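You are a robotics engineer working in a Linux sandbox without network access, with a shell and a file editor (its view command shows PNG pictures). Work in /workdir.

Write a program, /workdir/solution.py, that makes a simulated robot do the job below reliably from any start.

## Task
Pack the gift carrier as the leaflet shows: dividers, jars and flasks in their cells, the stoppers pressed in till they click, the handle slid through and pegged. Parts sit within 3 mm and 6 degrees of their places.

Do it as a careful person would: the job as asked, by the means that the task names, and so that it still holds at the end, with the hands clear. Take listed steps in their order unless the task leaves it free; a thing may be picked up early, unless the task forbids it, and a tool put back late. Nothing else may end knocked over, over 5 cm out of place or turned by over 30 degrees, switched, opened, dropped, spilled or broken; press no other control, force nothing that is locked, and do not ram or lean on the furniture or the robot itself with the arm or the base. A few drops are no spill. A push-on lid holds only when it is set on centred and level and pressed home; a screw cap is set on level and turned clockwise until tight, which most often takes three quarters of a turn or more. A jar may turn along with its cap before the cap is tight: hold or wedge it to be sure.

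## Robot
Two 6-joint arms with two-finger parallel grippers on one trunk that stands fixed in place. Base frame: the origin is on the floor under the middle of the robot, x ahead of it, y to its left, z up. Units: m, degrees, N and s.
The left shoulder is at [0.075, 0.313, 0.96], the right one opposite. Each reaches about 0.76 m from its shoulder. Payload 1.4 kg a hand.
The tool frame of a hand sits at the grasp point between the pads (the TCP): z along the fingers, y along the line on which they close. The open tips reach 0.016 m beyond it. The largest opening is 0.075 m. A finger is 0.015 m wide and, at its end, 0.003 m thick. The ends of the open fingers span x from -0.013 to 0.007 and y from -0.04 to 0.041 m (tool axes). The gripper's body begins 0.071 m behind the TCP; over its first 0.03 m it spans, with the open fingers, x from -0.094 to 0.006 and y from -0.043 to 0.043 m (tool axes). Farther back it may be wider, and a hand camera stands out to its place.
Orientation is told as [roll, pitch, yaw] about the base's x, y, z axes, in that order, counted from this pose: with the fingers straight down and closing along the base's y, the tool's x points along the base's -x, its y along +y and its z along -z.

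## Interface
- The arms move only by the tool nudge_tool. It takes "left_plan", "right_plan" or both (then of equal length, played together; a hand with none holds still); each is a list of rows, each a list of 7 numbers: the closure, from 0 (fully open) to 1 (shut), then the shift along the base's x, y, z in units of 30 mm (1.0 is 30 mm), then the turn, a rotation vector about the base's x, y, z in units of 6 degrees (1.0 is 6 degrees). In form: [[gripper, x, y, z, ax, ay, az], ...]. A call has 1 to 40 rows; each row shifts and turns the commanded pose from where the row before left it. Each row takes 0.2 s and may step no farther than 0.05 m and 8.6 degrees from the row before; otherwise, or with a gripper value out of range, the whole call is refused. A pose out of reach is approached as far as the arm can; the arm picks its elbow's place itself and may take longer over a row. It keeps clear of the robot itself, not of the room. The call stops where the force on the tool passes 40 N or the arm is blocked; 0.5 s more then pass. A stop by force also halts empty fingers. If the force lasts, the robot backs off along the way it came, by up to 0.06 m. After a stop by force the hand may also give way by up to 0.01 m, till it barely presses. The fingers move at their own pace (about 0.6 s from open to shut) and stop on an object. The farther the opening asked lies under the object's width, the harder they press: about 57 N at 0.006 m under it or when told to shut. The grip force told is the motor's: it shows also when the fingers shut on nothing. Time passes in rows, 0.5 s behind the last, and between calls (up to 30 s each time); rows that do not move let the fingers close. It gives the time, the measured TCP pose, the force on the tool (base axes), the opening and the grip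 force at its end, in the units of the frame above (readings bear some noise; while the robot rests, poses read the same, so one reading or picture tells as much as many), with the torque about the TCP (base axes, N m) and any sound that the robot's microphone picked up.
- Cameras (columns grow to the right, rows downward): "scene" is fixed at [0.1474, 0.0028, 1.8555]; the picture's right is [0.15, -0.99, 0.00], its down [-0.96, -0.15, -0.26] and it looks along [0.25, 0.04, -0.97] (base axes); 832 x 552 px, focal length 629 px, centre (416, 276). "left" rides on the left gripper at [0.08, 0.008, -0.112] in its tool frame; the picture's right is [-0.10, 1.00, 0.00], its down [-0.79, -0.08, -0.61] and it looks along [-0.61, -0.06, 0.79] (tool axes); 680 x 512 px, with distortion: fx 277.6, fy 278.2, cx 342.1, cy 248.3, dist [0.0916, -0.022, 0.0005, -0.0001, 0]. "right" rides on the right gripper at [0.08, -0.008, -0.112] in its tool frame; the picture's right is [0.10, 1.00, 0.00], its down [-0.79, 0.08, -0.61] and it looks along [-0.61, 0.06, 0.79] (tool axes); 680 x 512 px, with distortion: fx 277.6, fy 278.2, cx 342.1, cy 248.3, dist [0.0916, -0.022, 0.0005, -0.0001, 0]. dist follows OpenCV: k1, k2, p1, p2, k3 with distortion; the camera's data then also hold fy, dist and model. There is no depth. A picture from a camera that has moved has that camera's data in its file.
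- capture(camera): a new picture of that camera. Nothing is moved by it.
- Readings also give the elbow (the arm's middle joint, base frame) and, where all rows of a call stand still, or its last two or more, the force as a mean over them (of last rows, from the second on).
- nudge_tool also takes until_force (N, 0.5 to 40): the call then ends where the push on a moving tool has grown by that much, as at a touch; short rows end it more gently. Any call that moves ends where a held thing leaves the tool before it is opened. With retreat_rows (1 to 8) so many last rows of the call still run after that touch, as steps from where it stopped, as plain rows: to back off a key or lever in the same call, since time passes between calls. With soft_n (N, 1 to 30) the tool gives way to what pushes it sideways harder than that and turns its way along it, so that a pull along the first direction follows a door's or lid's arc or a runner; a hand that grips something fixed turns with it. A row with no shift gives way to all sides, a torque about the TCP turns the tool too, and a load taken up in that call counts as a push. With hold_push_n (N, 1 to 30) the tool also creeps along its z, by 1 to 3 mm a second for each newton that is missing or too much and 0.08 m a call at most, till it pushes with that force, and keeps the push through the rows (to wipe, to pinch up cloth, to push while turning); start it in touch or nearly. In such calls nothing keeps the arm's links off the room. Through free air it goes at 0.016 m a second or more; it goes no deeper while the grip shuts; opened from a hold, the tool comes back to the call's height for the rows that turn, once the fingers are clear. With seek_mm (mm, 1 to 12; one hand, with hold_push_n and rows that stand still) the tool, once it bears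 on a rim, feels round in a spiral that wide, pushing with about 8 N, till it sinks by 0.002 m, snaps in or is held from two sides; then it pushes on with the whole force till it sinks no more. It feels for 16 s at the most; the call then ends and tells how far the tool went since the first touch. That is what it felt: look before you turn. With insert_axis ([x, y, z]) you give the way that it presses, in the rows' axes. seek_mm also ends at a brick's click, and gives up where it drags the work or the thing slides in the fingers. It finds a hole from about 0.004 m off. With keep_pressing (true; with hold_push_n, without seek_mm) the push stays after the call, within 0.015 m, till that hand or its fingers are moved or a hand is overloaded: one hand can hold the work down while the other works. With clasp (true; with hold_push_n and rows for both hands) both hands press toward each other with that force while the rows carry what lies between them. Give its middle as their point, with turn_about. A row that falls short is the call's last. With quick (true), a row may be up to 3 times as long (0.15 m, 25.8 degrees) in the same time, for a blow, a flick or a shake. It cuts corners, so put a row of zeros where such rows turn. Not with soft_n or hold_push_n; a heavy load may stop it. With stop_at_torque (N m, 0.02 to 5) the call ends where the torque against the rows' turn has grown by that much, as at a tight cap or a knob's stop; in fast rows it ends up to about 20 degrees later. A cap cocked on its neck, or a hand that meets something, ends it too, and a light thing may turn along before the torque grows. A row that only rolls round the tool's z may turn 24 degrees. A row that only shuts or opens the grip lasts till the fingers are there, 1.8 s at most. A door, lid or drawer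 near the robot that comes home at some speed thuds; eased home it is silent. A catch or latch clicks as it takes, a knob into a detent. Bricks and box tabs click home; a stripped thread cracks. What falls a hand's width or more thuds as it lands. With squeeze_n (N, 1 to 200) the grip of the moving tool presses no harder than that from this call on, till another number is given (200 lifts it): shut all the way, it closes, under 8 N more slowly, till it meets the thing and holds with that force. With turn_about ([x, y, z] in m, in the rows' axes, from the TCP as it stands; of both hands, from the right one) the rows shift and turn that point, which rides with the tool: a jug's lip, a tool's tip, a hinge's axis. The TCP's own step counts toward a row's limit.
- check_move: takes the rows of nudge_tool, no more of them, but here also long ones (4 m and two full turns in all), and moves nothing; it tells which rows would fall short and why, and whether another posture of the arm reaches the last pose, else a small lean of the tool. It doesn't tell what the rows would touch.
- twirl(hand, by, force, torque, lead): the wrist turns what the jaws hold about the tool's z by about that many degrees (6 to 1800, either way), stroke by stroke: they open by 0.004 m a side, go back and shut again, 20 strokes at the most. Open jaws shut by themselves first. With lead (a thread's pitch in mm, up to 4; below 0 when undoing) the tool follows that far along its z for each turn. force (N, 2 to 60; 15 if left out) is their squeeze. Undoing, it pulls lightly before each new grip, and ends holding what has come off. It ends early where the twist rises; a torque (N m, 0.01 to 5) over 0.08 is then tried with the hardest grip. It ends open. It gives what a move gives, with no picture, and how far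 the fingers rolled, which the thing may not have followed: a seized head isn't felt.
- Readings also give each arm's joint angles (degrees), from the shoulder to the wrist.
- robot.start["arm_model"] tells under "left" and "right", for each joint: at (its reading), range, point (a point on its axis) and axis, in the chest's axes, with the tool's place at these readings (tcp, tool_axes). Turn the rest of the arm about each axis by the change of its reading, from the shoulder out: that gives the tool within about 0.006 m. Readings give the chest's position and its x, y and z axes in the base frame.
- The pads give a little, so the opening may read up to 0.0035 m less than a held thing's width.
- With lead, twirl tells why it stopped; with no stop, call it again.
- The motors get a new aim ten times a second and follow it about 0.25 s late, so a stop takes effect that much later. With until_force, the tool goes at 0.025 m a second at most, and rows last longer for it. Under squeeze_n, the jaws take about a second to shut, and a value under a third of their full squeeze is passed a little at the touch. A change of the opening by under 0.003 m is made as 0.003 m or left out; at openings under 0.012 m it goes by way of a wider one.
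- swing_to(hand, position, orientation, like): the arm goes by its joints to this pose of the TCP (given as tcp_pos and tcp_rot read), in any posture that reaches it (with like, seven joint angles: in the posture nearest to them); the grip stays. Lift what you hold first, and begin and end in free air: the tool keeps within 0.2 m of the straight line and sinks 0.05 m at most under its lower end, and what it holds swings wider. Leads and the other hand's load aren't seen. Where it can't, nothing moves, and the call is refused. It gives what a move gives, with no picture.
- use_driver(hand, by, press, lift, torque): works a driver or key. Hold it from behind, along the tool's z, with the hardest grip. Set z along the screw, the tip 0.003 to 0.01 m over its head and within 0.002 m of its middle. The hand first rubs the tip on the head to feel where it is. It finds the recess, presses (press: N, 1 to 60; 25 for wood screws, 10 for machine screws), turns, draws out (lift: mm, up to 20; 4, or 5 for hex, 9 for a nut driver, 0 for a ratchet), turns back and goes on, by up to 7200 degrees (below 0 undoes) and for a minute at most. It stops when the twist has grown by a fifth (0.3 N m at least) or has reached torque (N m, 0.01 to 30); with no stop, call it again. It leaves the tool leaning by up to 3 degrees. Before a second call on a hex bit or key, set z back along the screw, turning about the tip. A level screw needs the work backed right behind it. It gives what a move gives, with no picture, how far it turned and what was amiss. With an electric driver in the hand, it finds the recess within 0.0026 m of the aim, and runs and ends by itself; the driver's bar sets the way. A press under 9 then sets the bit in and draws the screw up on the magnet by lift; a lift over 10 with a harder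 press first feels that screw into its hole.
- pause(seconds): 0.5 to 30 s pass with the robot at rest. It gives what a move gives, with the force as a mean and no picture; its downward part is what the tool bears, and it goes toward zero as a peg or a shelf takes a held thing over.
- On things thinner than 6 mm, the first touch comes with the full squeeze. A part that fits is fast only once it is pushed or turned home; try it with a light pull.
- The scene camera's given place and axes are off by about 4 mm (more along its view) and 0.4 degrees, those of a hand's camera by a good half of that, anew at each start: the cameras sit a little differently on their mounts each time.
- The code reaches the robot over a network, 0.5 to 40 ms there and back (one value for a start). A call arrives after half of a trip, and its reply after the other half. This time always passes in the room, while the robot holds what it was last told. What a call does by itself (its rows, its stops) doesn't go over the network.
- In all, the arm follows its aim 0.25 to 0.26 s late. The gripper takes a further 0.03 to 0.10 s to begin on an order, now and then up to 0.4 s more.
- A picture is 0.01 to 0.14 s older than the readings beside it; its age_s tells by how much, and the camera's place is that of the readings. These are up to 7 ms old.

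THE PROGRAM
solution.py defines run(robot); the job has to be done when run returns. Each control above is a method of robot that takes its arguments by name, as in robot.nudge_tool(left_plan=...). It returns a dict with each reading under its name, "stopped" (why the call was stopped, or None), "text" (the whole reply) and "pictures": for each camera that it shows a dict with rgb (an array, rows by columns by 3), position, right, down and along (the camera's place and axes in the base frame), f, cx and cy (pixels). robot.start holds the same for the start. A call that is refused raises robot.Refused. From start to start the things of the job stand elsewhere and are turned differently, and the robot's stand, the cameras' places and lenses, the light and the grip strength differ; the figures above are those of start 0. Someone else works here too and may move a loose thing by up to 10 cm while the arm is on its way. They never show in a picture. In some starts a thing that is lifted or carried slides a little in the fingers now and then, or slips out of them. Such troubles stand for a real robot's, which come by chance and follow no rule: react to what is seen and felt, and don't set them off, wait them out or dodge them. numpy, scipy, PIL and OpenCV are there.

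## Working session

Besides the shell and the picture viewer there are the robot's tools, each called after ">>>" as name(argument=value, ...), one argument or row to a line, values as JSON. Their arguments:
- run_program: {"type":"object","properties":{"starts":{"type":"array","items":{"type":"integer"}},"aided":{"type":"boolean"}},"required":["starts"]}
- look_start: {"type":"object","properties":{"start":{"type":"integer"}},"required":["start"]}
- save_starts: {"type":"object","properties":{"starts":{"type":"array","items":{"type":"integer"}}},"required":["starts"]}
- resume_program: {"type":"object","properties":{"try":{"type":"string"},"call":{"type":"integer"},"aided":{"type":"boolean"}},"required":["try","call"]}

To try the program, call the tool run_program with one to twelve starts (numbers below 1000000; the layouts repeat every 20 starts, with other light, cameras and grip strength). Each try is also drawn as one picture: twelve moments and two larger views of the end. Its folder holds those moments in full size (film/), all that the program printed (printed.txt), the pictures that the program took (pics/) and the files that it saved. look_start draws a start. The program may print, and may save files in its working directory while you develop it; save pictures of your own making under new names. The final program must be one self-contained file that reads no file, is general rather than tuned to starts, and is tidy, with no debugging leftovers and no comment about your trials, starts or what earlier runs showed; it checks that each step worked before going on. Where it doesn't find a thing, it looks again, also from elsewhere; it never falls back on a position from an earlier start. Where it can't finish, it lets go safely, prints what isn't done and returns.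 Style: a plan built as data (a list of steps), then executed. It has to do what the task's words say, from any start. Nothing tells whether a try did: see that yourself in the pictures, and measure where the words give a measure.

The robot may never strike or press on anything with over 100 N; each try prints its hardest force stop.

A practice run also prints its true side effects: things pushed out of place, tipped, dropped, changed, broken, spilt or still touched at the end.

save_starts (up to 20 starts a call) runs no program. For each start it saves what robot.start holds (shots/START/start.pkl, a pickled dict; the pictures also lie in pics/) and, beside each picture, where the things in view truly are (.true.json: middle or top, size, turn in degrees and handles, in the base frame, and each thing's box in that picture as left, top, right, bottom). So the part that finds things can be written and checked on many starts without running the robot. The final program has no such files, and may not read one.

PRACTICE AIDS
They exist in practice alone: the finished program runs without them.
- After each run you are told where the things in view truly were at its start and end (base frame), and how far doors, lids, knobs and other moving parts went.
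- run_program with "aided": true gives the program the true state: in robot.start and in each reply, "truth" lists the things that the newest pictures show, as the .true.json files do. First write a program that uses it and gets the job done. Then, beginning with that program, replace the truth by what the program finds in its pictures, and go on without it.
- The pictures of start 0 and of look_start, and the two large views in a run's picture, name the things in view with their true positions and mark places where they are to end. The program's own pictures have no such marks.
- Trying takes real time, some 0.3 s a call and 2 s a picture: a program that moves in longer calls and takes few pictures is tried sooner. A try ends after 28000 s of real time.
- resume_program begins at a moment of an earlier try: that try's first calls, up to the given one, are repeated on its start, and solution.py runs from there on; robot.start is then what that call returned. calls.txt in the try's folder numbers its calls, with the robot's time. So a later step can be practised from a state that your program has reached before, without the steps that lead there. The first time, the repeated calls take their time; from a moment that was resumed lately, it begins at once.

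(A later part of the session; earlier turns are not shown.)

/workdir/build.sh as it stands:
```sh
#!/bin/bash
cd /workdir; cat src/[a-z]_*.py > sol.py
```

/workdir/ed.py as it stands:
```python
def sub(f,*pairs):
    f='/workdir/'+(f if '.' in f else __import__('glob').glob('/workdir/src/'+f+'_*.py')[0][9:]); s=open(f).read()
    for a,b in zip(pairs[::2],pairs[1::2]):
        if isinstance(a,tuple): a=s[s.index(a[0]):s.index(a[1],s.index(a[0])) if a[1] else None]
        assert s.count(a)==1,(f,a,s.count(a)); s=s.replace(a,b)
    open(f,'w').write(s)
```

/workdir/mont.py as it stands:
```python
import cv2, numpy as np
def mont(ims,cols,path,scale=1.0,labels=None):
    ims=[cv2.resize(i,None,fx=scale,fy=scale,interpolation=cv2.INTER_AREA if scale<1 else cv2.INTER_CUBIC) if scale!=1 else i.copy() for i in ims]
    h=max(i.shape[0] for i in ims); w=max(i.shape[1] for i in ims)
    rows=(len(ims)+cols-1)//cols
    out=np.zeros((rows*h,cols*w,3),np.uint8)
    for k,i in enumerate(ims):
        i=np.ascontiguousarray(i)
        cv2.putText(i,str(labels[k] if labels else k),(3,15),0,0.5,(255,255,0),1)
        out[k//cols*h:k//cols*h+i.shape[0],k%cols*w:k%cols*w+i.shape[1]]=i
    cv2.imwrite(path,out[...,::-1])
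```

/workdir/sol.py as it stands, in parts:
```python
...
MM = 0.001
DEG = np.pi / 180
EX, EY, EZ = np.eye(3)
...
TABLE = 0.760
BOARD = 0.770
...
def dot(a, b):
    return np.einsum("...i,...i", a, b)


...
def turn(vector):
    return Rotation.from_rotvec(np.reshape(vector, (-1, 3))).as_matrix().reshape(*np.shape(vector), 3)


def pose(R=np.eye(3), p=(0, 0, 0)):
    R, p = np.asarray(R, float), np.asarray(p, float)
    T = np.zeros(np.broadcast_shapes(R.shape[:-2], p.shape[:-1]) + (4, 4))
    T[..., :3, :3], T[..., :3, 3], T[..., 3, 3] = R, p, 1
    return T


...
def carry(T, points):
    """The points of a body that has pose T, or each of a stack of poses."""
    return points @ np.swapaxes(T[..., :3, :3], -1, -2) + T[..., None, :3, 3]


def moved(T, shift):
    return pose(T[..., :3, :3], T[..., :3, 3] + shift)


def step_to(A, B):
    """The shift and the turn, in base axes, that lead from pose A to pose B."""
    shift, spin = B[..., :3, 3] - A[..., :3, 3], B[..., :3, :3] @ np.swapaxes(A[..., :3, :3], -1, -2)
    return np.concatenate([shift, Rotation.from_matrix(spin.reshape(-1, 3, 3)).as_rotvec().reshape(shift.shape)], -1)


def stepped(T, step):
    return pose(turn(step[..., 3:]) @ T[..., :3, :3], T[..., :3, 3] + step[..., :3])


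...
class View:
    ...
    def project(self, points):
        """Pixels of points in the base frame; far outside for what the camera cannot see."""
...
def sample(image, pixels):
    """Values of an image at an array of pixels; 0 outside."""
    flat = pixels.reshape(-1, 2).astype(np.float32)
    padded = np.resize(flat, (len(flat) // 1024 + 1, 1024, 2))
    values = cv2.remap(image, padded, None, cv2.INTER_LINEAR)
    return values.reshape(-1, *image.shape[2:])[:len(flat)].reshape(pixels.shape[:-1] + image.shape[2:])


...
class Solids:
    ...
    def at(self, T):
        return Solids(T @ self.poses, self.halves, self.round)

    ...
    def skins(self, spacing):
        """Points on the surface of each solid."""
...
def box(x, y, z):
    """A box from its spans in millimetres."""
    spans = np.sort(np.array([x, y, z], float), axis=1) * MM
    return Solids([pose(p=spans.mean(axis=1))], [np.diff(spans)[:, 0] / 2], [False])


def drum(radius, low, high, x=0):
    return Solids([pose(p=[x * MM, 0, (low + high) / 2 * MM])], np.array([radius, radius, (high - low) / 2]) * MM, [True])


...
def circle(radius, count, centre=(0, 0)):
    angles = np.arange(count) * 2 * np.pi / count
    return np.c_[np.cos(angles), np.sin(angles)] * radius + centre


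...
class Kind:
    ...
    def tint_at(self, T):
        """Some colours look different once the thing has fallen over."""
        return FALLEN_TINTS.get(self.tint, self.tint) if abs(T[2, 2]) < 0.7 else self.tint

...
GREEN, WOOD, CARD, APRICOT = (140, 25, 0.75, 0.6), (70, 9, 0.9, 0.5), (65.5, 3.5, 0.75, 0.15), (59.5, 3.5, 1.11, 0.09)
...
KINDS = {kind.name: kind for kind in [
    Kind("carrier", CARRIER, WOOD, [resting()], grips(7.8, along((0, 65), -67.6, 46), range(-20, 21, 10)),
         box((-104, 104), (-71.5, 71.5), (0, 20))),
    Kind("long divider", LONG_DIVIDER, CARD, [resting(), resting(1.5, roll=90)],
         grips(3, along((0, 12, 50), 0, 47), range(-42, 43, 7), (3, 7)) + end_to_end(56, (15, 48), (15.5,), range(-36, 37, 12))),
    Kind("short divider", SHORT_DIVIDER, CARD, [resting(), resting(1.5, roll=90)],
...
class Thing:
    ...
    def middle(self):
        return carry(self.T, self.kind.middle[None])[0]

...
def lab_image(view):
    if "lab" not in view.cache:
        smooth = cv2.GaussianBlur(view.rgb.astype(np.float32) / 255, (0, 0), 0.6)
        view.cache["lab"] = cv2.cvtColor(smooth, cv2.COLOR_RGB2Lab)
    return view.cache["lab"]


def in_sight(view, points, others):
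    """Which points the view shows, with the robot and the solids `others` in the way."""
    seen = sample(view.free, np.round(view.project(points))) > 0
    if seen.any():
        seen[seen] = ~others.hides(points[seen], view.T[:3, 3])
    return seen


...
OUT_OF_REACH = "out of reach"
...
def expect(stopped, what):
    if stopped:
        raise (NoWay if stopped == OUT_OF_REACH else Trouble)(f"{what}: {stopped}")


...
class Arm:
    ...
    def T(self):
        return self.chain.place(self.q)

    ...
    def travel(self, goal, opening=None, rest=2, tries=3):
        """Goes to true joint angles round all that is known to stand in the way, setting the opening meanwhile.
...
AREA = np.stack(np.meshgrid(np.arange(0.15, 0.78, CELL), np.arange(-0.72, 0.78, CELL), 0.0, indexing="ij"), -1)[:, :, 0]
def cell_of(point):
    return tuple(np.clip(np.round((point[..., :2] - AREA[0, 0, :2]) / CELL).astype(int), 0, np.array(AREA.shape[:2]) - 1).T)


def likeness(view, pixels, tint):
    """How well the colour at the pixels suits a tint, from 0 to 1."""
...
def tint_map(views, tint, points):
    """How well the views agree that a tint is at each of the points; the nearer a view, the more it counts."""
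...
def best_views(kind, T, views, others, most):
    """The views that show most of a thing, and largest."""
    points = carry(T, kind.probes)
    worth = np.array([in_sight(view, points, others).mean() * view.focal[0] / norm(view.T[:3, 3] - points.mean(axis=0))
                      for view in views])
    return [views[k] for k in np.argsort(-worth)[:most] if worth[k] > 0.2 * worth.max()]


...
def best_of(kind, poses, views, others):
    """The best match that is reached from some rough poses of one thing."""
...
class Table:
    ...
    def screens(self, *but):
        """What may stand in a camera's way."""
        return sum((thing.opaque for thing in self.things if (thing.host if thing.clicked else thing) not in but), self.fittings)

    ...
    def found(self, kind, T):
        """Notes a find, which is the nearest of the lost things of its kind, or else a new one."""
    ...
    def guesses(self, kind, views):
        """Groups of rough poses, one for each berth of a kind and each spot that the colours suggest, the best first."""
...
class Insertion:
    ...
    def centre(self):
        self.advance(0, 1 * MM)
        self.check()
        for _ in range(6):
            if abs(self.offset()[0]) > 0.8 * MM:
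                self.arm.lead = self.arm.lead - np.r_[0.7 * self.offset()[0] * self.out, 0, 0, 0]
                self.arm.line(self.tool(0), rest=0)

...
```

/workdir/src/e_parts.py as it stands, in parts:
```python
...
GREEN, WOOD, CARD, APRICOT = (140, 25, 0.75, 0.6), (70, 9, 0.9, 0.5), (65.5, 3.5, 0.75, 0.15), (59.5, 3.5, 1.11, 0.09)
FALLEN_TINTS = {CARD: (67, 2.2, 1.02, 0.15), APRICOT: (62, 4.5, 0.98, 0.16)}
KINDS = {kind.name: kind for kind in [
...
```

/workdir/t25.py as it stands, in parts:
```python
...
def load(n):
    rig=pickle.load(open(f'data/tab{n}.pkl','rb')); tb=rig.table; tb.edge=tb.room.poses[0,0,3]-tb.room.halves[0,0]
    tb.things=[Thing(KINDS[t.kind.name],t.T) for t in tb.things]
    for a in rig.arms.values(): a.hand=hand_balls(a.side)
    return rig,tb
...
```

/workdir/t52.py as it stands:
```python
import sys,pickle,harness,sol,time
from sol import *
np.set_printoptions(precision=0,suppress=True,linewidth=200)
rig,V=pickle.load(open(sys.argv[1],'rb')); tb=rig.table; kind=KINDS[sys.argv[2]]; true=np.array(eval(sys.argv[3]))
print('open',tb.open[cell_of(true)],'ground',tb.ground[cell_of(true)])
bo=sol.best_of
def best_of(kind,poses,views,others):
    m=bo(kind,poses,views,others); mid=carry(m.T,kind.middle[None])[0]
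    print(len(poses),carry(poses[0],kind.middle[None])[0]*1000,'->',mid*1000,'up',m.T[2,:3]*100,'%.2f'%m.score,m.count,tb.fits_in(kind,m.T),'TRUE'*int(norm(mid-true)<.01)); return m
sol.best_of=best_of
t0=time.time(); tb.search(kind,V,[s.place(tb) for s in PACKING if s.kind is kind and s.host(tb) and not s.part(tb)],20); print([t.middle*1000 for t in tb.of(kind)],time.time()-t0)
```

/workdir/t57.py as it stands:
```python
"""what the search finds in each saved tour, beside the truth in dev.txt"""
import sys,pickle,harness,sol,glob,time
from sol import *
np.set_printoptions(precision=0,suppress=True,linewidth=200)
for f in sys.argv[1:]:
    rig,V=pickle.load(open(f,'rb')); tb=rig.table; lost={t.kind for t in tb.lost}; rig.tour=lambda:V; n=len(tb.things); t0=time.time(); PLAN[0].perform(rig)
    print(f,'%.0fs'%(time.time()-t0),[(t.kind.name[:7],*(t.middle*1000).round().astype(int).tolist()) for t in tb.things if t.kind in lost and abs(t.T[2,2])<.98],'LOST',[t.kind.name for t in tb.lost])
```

```bash
cd /workdir && python - <<'E'
from ed import sub
sub('h','''        if stopped == OUT_OF_REACH and tries > 1:
            return self.travel(goal, opening, rest, tries - 1)
        return expect(stopped, f"the {self.side} arm was stopped on its way")
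''','''        if stopped == OUT_OF_REACH and tries > 1:
            return self.travel(goal, opening, rest, tries - 1)
        if not self.held:
            self.aim = stepped(self.aim, 0.25 * step_to(self.aim, self.read))
        return expect(stopped, f"the {self.side} arm was stopped on its way")
''','''        A stretched arm sways, so it is given more time to come to rest.
''','''        A stretched arm sways, so it is given more time to come to rest. The robot's own aim cannot be read
        and may drift from the one noted here, which is therefore drawn towards where the empty hand stops.
''')
sub('i','box((-400, 120), (-120, 120), (0, 1100))','box((-400, 128), (-128, 128), (0, 1108))')
E
./build.sh; OMP_NUM_THREADS=1 python - <<'E'
import pickle,harness,sol
from sol import *
from dev import overlay,mont
np.set_printoptions(precision=0,suppress=True,linewidth=200)
rig,V=pickle.load(open('runs/037_start64/tour222.pkl','rb')); tb=rig.table
print(tb.room.poses[-1,:3,3]*1000-tb.room.halves[-1]*1000,tb.room.halves[-1]*1000, tb.open[cell_of(np.array([.648,-.019]))])
im=V[-1].rgb.copy()[:,:,::-1].copy(); P=V[-1].project((AREA+TABLE*EZ)[tb.open][::7]).round().astype(int)
for p in P: cv2.circle(im,tuple(p.tolist()),0,(255,0,255),-1)
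cv2.imwrite('v/x.jpg',im)
E
OMP_NUM_THREADS=1 python t52.py runs/037_start64/tour222.pkl "apricot jar" "[0.412,0.348,0.798]" 2>&1 | head -14
```

```text
[ 684. -126.  760.] [258. 220. 157.] False
open True ground 0.77
1 [331. -49. 814.] -> [327. -57. 813.] up [10.  2. 99.] 0.00 0 True 
13 [633. -51. 808.] -> [648. -19. 785.] up [-99.   1.  11.] 0.45 1599 True 
13 [636. -78. 808.] -> [648. -26. 785.] up [-99.  -3.  12.] 0.45 1475 True 
13 [ 456. -318.  818.] -> [ 477. -277.  792.] up [-100.   -2.   -0.] 0.37 1300 True 
13 [ 471. -243.  818.] -> [ 475. -288.  796.] up [-100.    0.   -5.] 0.33 1417 True 
13 [606. 249. 808.] -> [627. 203. 788.] up [-100.    0.   -0.] 0.00 0 True 
13 [ 609. -249.  808.] -> [ 596. -209.  784.] up [-97.   1. -24.] 0.24 1297 True 
13 [621.  63. 808.] -> [639.  26. 789.] up [-100.    0.   -4.] 0.00 0 True 
26 [ 588. -180.  808.] -> [ 561. -203.  780.] up [-100.    0.    5.] 0.32 1005 False 
13 [624.  39. 808.] -> [644. -13. 787.] up [-100.    2.    6.] 0.00 0 True 
13 [615. 135. 808.] -> [632. 187. 784.] up [-100.    0.    1.] 0.00 0 True 
13 [ 378. -288.  818.] -> [ 381. -245.  792.] up [-99.   1.  16.] 0.32 1121 True 
13 [ 525. -333.  818.] -> [ 519. -286.  785.] up [-100.   -0.   -8.] 0.38 1010 True 
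```

View /workdir/v/x.jpg

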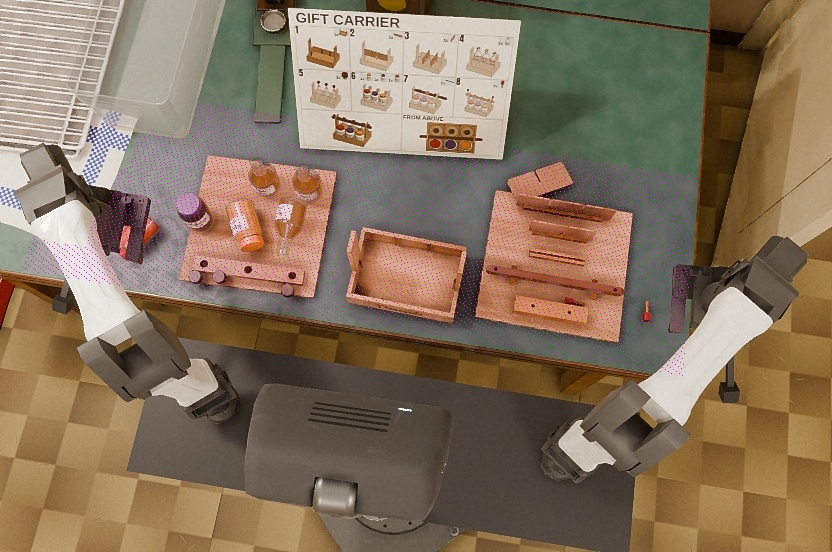

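```bash
cd /workdir && cat > t60.py <<'E'
import sys,pickle,harness,sol
from sol import *
np.set_printoptions(precision=2,suppress=True,linewidth=200)
ims=[]
for f in ('037_start64/tour222','037_start63/tour226'):
    rig,V=pickle.load(open('runs/%s.pkl'%f,'rb')); tb=rig.table; rows=[]
    tot=0;cnt=.1
    for v in V:
        L,a,b=np.moveaxis(lab_image(v),-1,0); hue=np.arctan2(b,a)/DEG; C=np.hypot(a,b); wood=(np.abs(hue-70)<9)&(C>25)&(v.free>0)
        if wood.sum()<500: continue
        S=C/(L+16); s0=np.percentile(S[wood],30); l0=np.percentile(L[wood],80); h0=np.median(hue[wood])
        pts=AREA+(tb.ground+.028)[...,None]*EZ; px=v.project(pts); sight=v.T[:3,3]-pts; w=sample(v.free,np.round(px))*np.maximum(sight[...,2],0)*v.focal[0]/1000/dot(sight,sight)
        t=sample(np.dstack([hue-h0+70,(L+16)/(l0+16),S/s0]).astype(np.float32),np.round(px))
        jam=np.exp(-.5*((t[...,0]-68)/8)**2)*np.clip((t[...,2]-1.15)/.2,0,1)
        tot=tot+w*jam; cnt=cnt+w
    ims.append(np.uint8(np.clip(tot/cnt*255,0,255))[::-1,::-1])
cv2.imwrite('v/x.jpg',cv2.resize(np.vstack(ims),None,fx=1.6,fy=1.6))
E
OMP_NUM_THREADS=1 python t60.py
```

```text
(no output)
```

View /workdir/v/x.jpg

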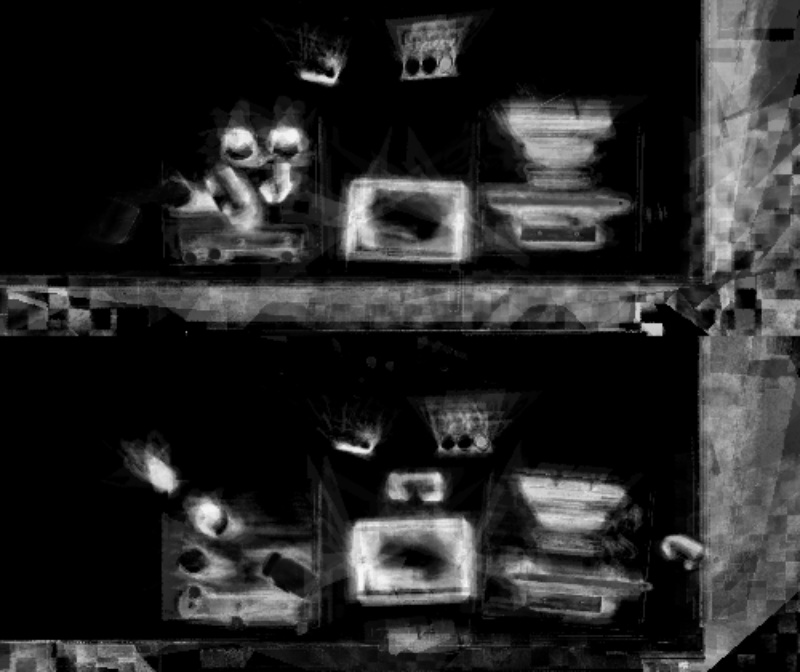

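```bash
cd /workdir && python - <<'E'
from ed import sub
sub('j',('''    if "tones" not in view.cache:''','''def tint_map('''),
'''    if "tones" not in view.cache:
        lightness, a, b = np.moveaxis(lab_image(view), -1, 0)
        hue, chroma, light = np.arctan2(b, a) / np.float32(DEG), np.hypot(a, b), lightness + 16
        wood = (np.abs(hue - WOOD[0]) < WOOD[1]) & (chroma > 25) & (view.free > 0)
        usual = [np.percentile(tone[wood], share) if wood.sum() > 500 else default
                 for tone, share, default in ((hue, 50, WOOD[0]), (light, 80, 78), (chroma / light, 30, 0.45))]
        view.cache["tones"] = np.dstack([hue - usual[0] + WOOD[0], light / usual[1], chroma / light / usual[2]]).astype(np.float32)
    off = (sample(view.cache["tones"], np.round(pixels))[..., :len(tint) // 2] - tint[::2]) / tint[1::2]
    return np.exp(-0.5 * dot(off, off))


''')
sub('j','''        return min(np.percentile(gap, 25) for gap in gaps) > -0.5 * MM and carry(T, kind.skin)[:, 2].min() > TABLE - 10 * MM
''','''        on_table = self.open[cell_of(carry(T, kind.middle[None])[0])] and carry(T, kind.skin)[:, 2].min() > TABLE - 10 * MM
        return on_table and min(np.percentile(gap, 25) for gap in gaps) > -0.5 * MM
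''')
sub('e','''    `mark` is the part of it that has the colour `tint`: a hue in degrees and a lightness in relation to the boards,
    each followed by its spread. A match of its outline is beyond doubt from the score `sure` on.''',
'''    `mark` is the part of it that has the colour `tint`: a hue in degrees, then a lightness and perhaps a saturation in
    relation to the boards, each followed by its spread. A match of its outline is beyond doubt from the score `sure` on.''')
E
./build.sh; sed -n 1,32p src/j_find.py | tail -22; cat > t56.py <<'E'
import sys,pickle,harness,sol
from sol import *
np.set_printoptions(precision=2,suppress=True,linewidth=200)
ht=sol.has_tint; sol.has_tint=lambda *a:True
for f,p in (('036_start51/tour801',[.553,-.001,.788]),('037_start64/tour222',[.412,.348,.798]),('037_start63/tour226',[.496,-.003,.788]),('037_start62/tour252',[.532,0,.788])):
  rig,V=pickle.load(open('runs/%s.pkl'%f,'rb')); tb=rig.table; kind=KINDS['apricot jar']
  for v in V: v.cache.pop('tones',0)
  Ts=[pose(turn(EZ*yaw*DEG))@pose(turn(EY*90*DEG)) for yaw in range(0,360,30)]; Ts=[moved(T,np.array(p)-carry(T,kind.middle[None])[0]) for T in Ts]
  m=best_of(kind,Ts,V,tb.screens()); T=m.T; print(f,'%.2f'%m.score,m.count,carry(m.T,kind.middle[None])*1000,m.T[:3,2],ht(kind,m.T,V,tb.screens()))
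  vs=best_views(kind,T,V,tb.screens(),10)
  for nm,P in (('lid',carry(T,kind.patch)),('body',carry(T,drum(17,10,60).skins(.006)[0]))):
    t=[]
    for v in vs:
      px=v.project(P[in_sight(v,P,tb.screens())])
      if len(px): likeness(v,px,kind.tint); t.append(sample(v.cache['tones'],np.round(px)))
    print('  ',nm,np.percentile(np.concatenate(t),[20,50,80],axis=0).T.ravel())
E
OMP_NUM_THREADS=1 python t56.py
```

```text
def likeness(view, pixels, tint):
    """How well the colour at the pixels suits a tint, from 0 to 1."""
    if "tones" not in view.cache:
        lightness, a, b = np.moveaxis(lab_image(view), -1, 0)
        hue, chroma, light = np.arctan2(b, a) / np.float32(DEG), np.hypot(a, b), lightness + 16
        wood = (np.abs(hue - WOOD[0]) < WOOD[1]) & (chroma > 25) & (view.free > 0)
        usual = [np.percentile(tone[wood], share) if wood.sum() > 500 else default
                 for tone, share, default in ((hue, 50, WOOD[0]), (light, 80, 78), (chroma / light, 30, 0.45))]
        view.cache["tones"] = np.dstack([hue - usual[0] + WOOD[0], light / usual[1], chroma / light / usual[2]]).astype(np.float32)
    off = (sample(view.cache["tones"], np.round(pixels))[..., :len(tint) // 2] - tint[::2]) / tint[1::2]
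    return np.exp(-0.5 * dot(off, off))


def tint_map(views, tint, points):
    """How well the views agree that a tint is at each of the points; the nearer a view, the more it counts."""
    total, count = 0.0, 0.3
    for view in views:
        pixels = view.project(points)
        sight = view.T[:3, 3] - points
        weight = sample(view.free, np.round(pixels)) * np.maximum(sight[..., 2], 0) * view.focal[0] / 1000 / dot(sight, sight)
        total, count = total + weight * likeness(view, pixels, tint), count + weight
036_start51/tour801 0.56 1792 [[552.48  -0.97 786.62]] [ 0.81 -0.58  0.05] True
   lid [57.73 62.79 67.3   0.83  0.97  1.08  0.8   1.35  1.9 ]
   body [65.65 68.01 70.24  0.85  0.97  1.07  0.49  1.38  2.05]
037_start64/tour222 0.60 1787 [[412.08 347.19 799.46]] [-0.87 -0.5   0.01] True
   lid [59.04 61.45 63.1   0.87  1.    1.1   1.05  1.67  2.18]
   body [64.46 67.49 72.66  0.98  1.08  1.25  0.23  0.98  1.57]
037_start63/tour226 0.59 1654 [[496.31  -3.72 785.39]] [0.01 1.   0.05] True
   lid [59.36 62.34 65.03  0.7   0.95  1.02  1.23  1.68  2.07]
   body [65.71 68.14 74.34  0.84  0.98  1.14  0.37  1.21  1.81]
037_start62/tour252 0.63 1772 [[532.14  -0.52 787.9 ]] [ 0. -1.  0.] True
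   lid [59.68 61.55 64.    0.65  0.88  1.04  1.36  1.82  2.03]
   body [66.31 69.31 80.1   0.91  1.02  1.2   0.17  0.89  1.63]
```

```bash
cd /workdir && sed -i 's/APRICOT: (62, 4.5, 0.98, 0.16)/APRICOT: (62, 4.5, 0.97, 0.17, 1.7, 0.45)/' src/e_parts.py && ./build.sh && sed -i 's/rig.tour=lambda:V;/rig.tour=lambda:V; [v.cache.pop("tones",0) for v in V];/' t57.py && sed -i 's/^print(.open/[v.cache.pop("tones",0) for v in V]\nprint('"'"'open/' t52.py && OMP_NUM_THREADS=1 python t57.py runs/036_start51/tour801.pkl runs/037_start62/tour252.pkl runs/037_start63/tour226.pkl runs/037_start64/tour222.pkl $(ls runs/037_start68/tour*.pkl | tail -1); OMP_NUM_THREADS=1 python t52.py runs/037_start62/tour252.pkl "ajvar jar" "[0.372,-0.488,0.788]" | head -8;  awk '$1>=150 && $1<=222' runs/037_start68/dev.txt | grep "pick\|laid\|send\|done\|TROU\|STEP\|lay" | cut -c1-150
```

```text
runs/036_start51/tour801.pkl 3s [('apricot', 553, -1, 787)] LOST []
runs/037_start62/tour252.pkl 33s [('flask', 544, 531, 787), ('apricot', 532, 0, 788), ('flask', 461, 577, 789)] LOST ['ajvar jar', 'short divider']
runs/037_start63/tour226.pkl 10s [('flask', 523, 487, 821), ('short d', 215, -10, 761), ('ajvar j', 328, 232, 798), ('apricot', 496, -3, 787), ('flask', 385, -484, 787)] LOST []
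runs/037_start64/tour222.pkl 24s [('short d', 611, -219, 768), ('ajvar j', 360, 560, 788), ('flask', 420, 263, 799)] LOST ['apricot jar']
runs/037_start68/tour191.pkl 1s [] LOST ['apricot jar', 'ajvar jar', 'flask']
open True ground 0.76
1 [328.  69. 814.] -> [331.  76. 811.] up [  3. -13.  99.] 0.00 0 True 
13 [ 351. -456.  808.] -> [ 372. -492.  790.] up [-100.    0.   -7.] 0.38 1151 True TRUE
8 [ 387. -528.  808.] -> [ 368. -488.  787.] up [-100.   -0.    2.] 0.00 0 True TRUE
8 [621. -63. 808.] -> [637. -99. 787.] up [-99.  -1. -13.] 0.42 1721 False 
13 [531. -42. 808.] -> [532.  -0. 788.] up [-100.    0.    1.] 0.00 0 True 
7 [502. 480. 788.] -> [524. 439. 786.] up [-100.   -0.   -9.] 0.00 0 True 
8 [ 624. -117.  808.] -> [642. -86. 783.] up [-100.    0.    5.] 0.00 0 False 
 163 lay failed short divider the short divider cannot be set down as it lies in the hand
 163 TROUBLE NoWay the short divider cannot be set down as it lies in the hand hover<put_down<lay_card<<module>
 166 done script
 166 STEP -2 finding the parts
 191 done -2 t 368 real 410 
 191 STEP 0 the long divider at 0 
 203  pick long divider right at 602.7 -274.4 797.4 up 1.00 grip -49.9 0.0 50.0 lean -7 tilt 9 cost 1.7 play 7.5
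 216 TROUBLE NoWay the way leads out of reach line<fetch
 219 NOT done 0 t 407 real 452 
 219 STEP 0 the long divider at 0 
```

```bash
cd /workdir && OMP_NUM_THREADS=1 python t52.py runs/037_start64/tour222.pkl "apricot jar" "[0.412,0.348,0.798]" 2>&1 | head -24;  cat > t61.py <<'E'
import sys,pickle,harness,sol
from sol import *
rig,V=pickle.load(open(sys.argv[1],'rb')); tb=rig.table; kind=KINDS[sys.argv[2]]; [v.cache.pop("tones",0) for v in V]
so=sol.spots_of; ims=[]
def spots_of(mark,votes,yaws):
    f=so(mark,votes,yaws); im=cv2.cvtColor(np.uint8(np.clip(votes*255,0,255)),cv2.COLOR_GRAY2BGR)
    for m,p,y in sorted(f,key=lambda s:-s[0])[:14]: c=cell_of(p); cv2.circle(im,(int(c[1]),int(c[0])),2,(0,0,255),-1)
    ims.append(im[::-1,::-1]); return f
sol.spots_of=spots_of; next(g for g in tb.guesses(kind,V) if len(g)>1); cv2.imwrite('v/x.jpg',cv2.resize(np.vstack(ims),None,fx=1.6,fy=1.6))
E
OMP_NUM_THREADS=1 python t61.py runs/037_start64/tour222.pkl "apricot jar"
```

```text
open True ground 0.77
1 [331. -49. 814.] -> [327. -57. 813.] up [10.  2. 99.] 0.00 0 True 
8 [633. -51. 808.] -> [644. -14. 787.] up [-100.    0.    2.] 0.00 0 False 
8 [606. 249. 808.] -> [627. 203. 788.] up [-100.    0.   -0.] 0.00 0 False 
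13 [ 456. -318.  818.] -> [ 477. -277.  792.] up [-100.   -2.   -0.] 0.37 1300 True 
13 [ 471. -243.  818.] -> [ 475. -288.  796.] up [-100.    0.   -5.] 0.33 1417 True 
8 [636. -78. 808.] -> [645. -28. 787.] up [-100.    0.    4.] 0.00 0 False 
8 [621.  63. 808.] -> [639.  26. 789.] up [-100.    0.   -4.] 0.00 0 False 
26 [ 588. -180.  808.] -> [ 561. -203.  780.] up [-100.    0.    5.] 0.32 1005 False 
8 [624.  39. 808.] -> [642.  -4. 788.] up [-100.   -0.   -0.] 0.00 0 False 
8 [615. 135. 808.] -> [632. 187. 784.] up [-100.    0.    1.] 0.00 0 False 
16 [382. 468. 788.] -> [396. 496. 795.] up [-100.   -0.   -2.] 0.00 0 True 
8 [615. 114. 808.] -> [634. 164. 787.] up [-97.   2.  25.] 0.00 0 False 
13 [321. 123. 808.] -> [319.  76. 784.] up [-100.    0.    9.] 0.00 0 False 
13 [438.  96. 808.] -> [394. 102. 788.] up [-100.    0.    1.] 0.00 0 True 
20 [288. 234. 808.] -> [278. 278. 797.] up [-99.  -1.  17.] 0.00 0 True 
10 [294. -66. 808.] -> [338. -61. 790.] up [-100.   -0.    2.] 0.00 0 True 
12 [300. 105. 808.] -> [319.  76. 784.] up [-100.    0.    9.] 0.00 0 False 
6 [585. 600. 808.] -> [536. 627. 788.] up [-99.  -2. -15.] 0.00 0 False 
13 [324. 579. 808.] -> [360. 560. 788.] up [-100.   -0.    2.] 0.00 0 True 
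8 [609. 198. 808.] -> [629. 163. 789.] up [-98.  -1. -20.] 0.00 0 False 
13 [417. -87. 808.] -> [410. -46. 787.] up [-100.   -0.   -3.] 0.00 0 True 
8 [609. 177. 808.] -> [632. 137. 788.] up [-99.   0. -11.] 0.00 0 False 
13 [432. -72. 808.] -> [387. -61. 789.] up [-100.    0.    1.] 0.00 0 True 
```

View /workdir/v/x.jpg

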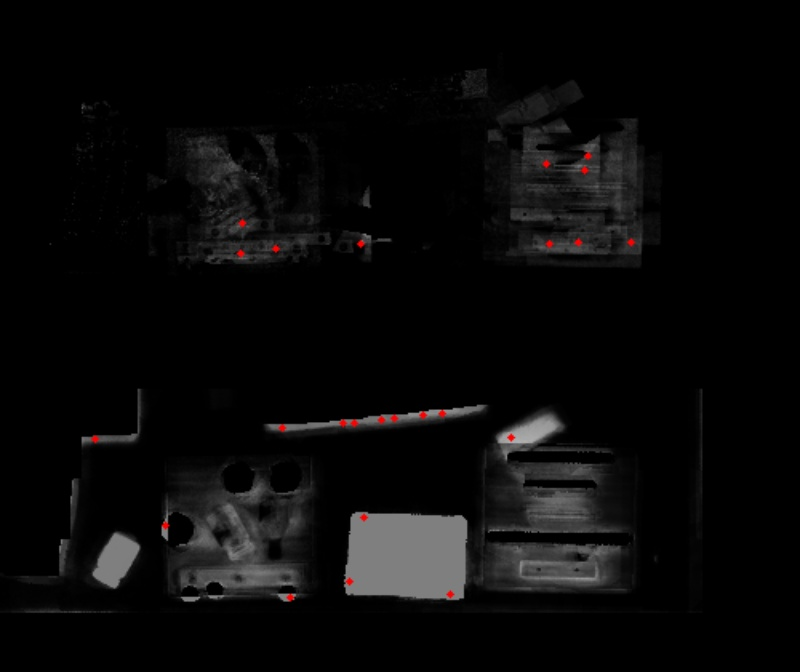

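```bash
cd /workdir && ls data | head -50 | tr '\n' ' '; grep -l "data/" t*.py | tr '\n' ' '; ls -t t*.py | head -40 | xargs grep -l "search\|Survey\|PLAN\[0\]" | tr '\n' ' '; cat fake.py; du -sh data runs
```

```text
cal0.pkl cal1.pkl cal10.pkl cal11.pkl cal12.pkl cal13.pkl cal14.pkl cal15.pkl cal16.pkl cal17.pkl cal18.pkl cal19.pkl cal2.pkl cal3.pkl cal4.pkl cal5.pkl cal6.pkl cal7.pkl cal8.pkl cal9.pkl cand0.pkl cand10.pkl col.pkl lev0.pkl lev1.pkl lev10.pkl lev11.pkl lev12.pkl lev13.pkl lev14.pkl lev15.pkl lev16.pkl lev17.pkl lev18.pkl lev19.pkl lev2.pkl lev3.pkl lev4.pkl lev5.pkl lev6.pkl lev7.pkl lev8.pkl lev9.pkl route16.pkl routet3.pkl routet8.pkl tab0.pkl tab1.pkl tab10.pkl tab11.pkl t14.py t17.py t18.py t21.py t22.py t24.py t25.py t30.py t52.py t57.py t42.py t41.py t21.py """development only: a robot that follows its rows exactly"""
from dev import *
class Fake:
    Refused=RuntimeError
    def __init__(s,n):
        s.start=pickle.load(open(f'/workdir/shots/{n}/start.pkl','rb')); s.r={k:v for k,v in s.start.items()}; s.r['stopped']=None; s.n=0
        s.T={h:pose(rpy(*s.r[h+'_tcp_rot']),s.r[h+'_tcp_pos']) for h in SIDES}; s.ch={h:Chain(s.start,h) for h in SIDES}
    def nudge_tool(s,**k):
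        s.r=dict(s.r); s.n+=1
        for h in SIDES:
            rows=k.get(h+'_plan')
            if not rows: continue
            assert 1<=len(rows)<=40
            for r in rows:
                d=np.array(r[1:])*np.repeat([.03,6*DEG],3); assert norm(d[:3])<.05 and norm(d[3:])<8.6*DEG and 0<=r[0]<=1,r
                s.T[h]=stepped(s.T[h],d); c=s.ch[h]
                if c.slack(c.angles(s.T[h])+c.errors[:6])<-1*DEG: print('FAKE: out of range',c.angles(s.T[h])/DEG)
            s.r['time']+=.2*len(rows)+.5
            s.r[h+'_tcp_pos']=s.T[h][:3,3].tolist(); s.r[h+'_tcp_rot']=Rotation.from_matrix(s.T[h][:3,:3]@DOWN.T).as_euler('xyz',degrees=True).tolist(); s.r[h+'_opening']=OPEN*(1-r[0])
        return s.r
    def capture(s,camera):
        p=dict(s.start['pictures'][camera])
        if camera in s.T:
            C=s.T[camera]@s.ch[camera].given_mount; p.update(position=C[:3,3],right=C[:3,0],down=C[:3,1],along=C[:3,2])
        return dict(pictures={camera:p})
if __name__=='__main__':
    f=Fake(0); rig=Rig(f); t=time.time(); V=rig.tour(); print(time.time()-t,f.n,f.r['time'])
541M	data
7.9G	runs
```

```bash
cd /workdir && cat t21.py; ls data | tr '\n' ' ' | cut -c600-1400; df -h /workdir | tail -1
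```

```text
from dev import *
import sys, sol
ob=sol.best_of; LOG=[]
def bo(*a):
    m=ob(*a); LOG.append(m); return m
sol.best_of=bo
for n in map(int,sys.argv[1:]):
    rig,V,X=calibrated(n,'cal'); B=X['boards']; t0=time.time(); tr=truth(n)
    tb=Table(V,B,X['pts']); out=[]
    for name,kind in KINDS.items():
        LOG.clear(); tb.search(kind,V); want=CONTENTS.get(name,1)
        if len(tb.of(kind))<want or len(LOG)>want+len(BERTHS.get(name,[]))+2: out.append(name[:4]+('!! ' if len(tb.of(kind))<want else ' ')+' '.join('%.2f'%m.score for m in LOG if m.score>.42)+' (%d)'%len(LOG))
    P=np.array([t.middle for t in tb.things]); Q=np.array([min((u['centre'] for u in tr if kname(u)==t.kind.name),key=lambda c:norm(c-t.middle)) for t in tb.things])
    ok=norm(P-Q)<.04; R=Rotation.align_vectors((Q[ok]-Q[ok].mean(0))*[1,1,0],(P[ok]-P[ok].mean(0))*[1,1,0])[0].as_matrix(); E=((P-P[ok].mean(0)*[1,1,0])@R.T+Q[ok].mean(0)*[1,1,0]-Q)*1000
    print(n,'%.0fs'%(time.time()-t0),'mean z %.1f sd'%E[:,2].mean(),E.std(0).round(1),[(t.kind.name,e.round(1).tolist()) for t,e in zip(tb.things,E) if norm(e)>2],' | '.join(out),flush=True)
    rig.table=tb; pickle.dump(rig,open(f'data/tab{n}.pkl','wb'))
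tab6.pkl tab7.pkl tab8.pkl tab9.pkl 
/dev/vda        252G  9.9G   72G  13% /
```

```bash
cd /workdir && sed -i 's/tb.search(kind,V); want/tb.search(kind,V,[],12); want/; s/t0=time.time(); tr=truth(n)/t0=time.time(); tr=truth(n); [v.cache.pop("tones",0) for v in V]/; s/^    rig.table=tb; pickle.*//; s/if norm(e)>2\]/if norm(e)>4]/' t21.py && python - <<'E'
from ed import sub
sub('j',('''            votes = tint_map(views, kind.tint_at(rest), points)''','''        found.sort(key'''),
'''            maps = [tint_map(views, kind.tint_at(rest), points)]
            if centre[2] < 40 * MM:
                not_green = tint_map(views, ANY_TINT, points) - tint_map(views, GREEN, points)
                maps.append(np.where(self.ground < BOARD, 0.5 * maps[0] + 0.5 * not_green ** 4, 0.5 * maps[0]))
            yaws = np.arange(-180, 0, 4) if not kind.round else np.arange(0, 180, 45 if abs(rest[2, 2]) < 0.9 else 180)
            for votes in maps:
                spots = [spot for spot in spots_of(kind.mark.at(moved(rest, -centre)), votes * allowed, yaws) if allowed[cell_of(spot[1])]]
                found += [(merit + (rank < 2), *spot) for rank, (merit, *spot) in enumerate(sorted(spots, key=lambda spot: -spot[0]))]
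''')
sub('e','FALLEN_TINTS = {','ANY_TINT = (0, np.inf)\nFALLEN_TINTS = {')
E
./build.sh; export OMP_NUM_THREADS=1; (python t21.py 0 1 2 3 4 5 6 7 8 9 > a.txt 2>&1 &  python t21.py 10 11 12 13 14 15 16 17 18 19 > b.txt 2>&1; wait); cat a.txt b.txt | cut -c1-220; python t57.py runs/036_start51/tour801.pkl runs/037_start62/tour252.pkl runs/037_start63/tour226.pkl runs/037_start64/tour222.pkl
```

```text
0 19s mean z 0.0 sd [0.3 0.7 0.3] [] 
1 19s mean z 0.2 sd [0.3 0.6 0.5] [] 
2 18s mean z 0.2 sd [0.3 0.8 0.3] [] 
3 20s mean z 0.1 sd [0.3 0.4 0.5] [] 
4 19s mean z 0.4 sd [0.4 1.1 0.4] [] 
5 18s mean z 0.4 sd [0.3 0.6 0.3] [] 
6 18s mean z 0.3 sd [0.3 0.6 0.6] [] 
7 19s mean z 0.2 sd [0.4 1.1 0.6] [] 
8 18s mean z 0.2 sd [0.3 0.3 0.6] [] 
9 17s mean z 0.2 sd [0.3 0.8 0.5] [] 
10 20s mean z 0.3 sd [0.3 0.6 0.4] [] 
11 20s mean z 0.4 sd [0.3 0.5 0.5] [] 
12 19s mean z 0.4 sd [0.4 0.8 0.5] [] 
13 18s mean z 0.2 sd [0.2 0.6 0.3] [] 
14 19s mean z 0.1 sd [0.5 0.8 0.2] [] 
15 19s mean z 0.0 sd [0.4 0.4 0.3] [] 
16 18s mean z 0.3 sd [0.2 0.8 0.4] [] 
17 19s mean z -0.0 sd [0.4 0.6 0.7] [] 
18 17s mean z 0.3 sd [0.3 0.6 0.5] [] 
19 17s mean z 0.0 sd [0.4 0.7 0.3] [] 
runs/036_start51/tour801.pkl 3s [('apricot', 553, -1, 787)] LOST []
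runs/037_start62/tour252.pkl 32s [('flask', 544, 531, 787), ('apricot', 532, 0, 788), ('flask', 461, 577, 789)] LOST ['ajvar jar', 'short divider']
runs/037_start63/tour226.pkl 10s [('flask', 523, 487, 821), ('short d', 215, -10, 761), ('ajvar j', 328, 232, 798), ('apricot', 496, -3, 787), ('flask', 385, -484, 788)] LOST []
runs/037_start64/tour222.pkl 19s [('short d', 611, -219, 768), ('ajvar j', 360, 560, 788), ('apricot', 412, 347, 800), ('flask', 420, 263, 799)] LOST []
```

```bash
cd /workdir && cat cfg.json && cat stub.py && cat build.sh && wc -l src/* sol.py && ls runs | tail -15
```

```text
{"troubles":3,"script":"/workdir/s2.py","then":1,"until":3,"lay":["apricot jar","ajvar jar","flask","short divider"]}
import sys; sys.path.insert(0,'/workdir')
from harness import run
#!/bin/bash
cd /workdir; cat src/[a-z]_*.py > sol.py
   109 src/a_base.py
   118 src/b_chain.py
    54 src/c_view.py
   165 src/d_shape.py
   252 src/e_parts.py
    99 src/f_fit.py
   163 src/g_calib.py
   254 src/h_arm.py
   102 src/i_rig.py
   243 src/j_find.py
   205 src/k_plan.py
    67 src/l_sight.py
   288 src/m_skill.py
   240 src/n_job.py
  2359 sol.py
  4718 total
034_start59
035_start42
035_start45
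035_start46
035_start48
035_start49
035_start50
035_start51
035_start52
036_start51
037_start62
037_start63
037_start64
037_start68
038_start63
```

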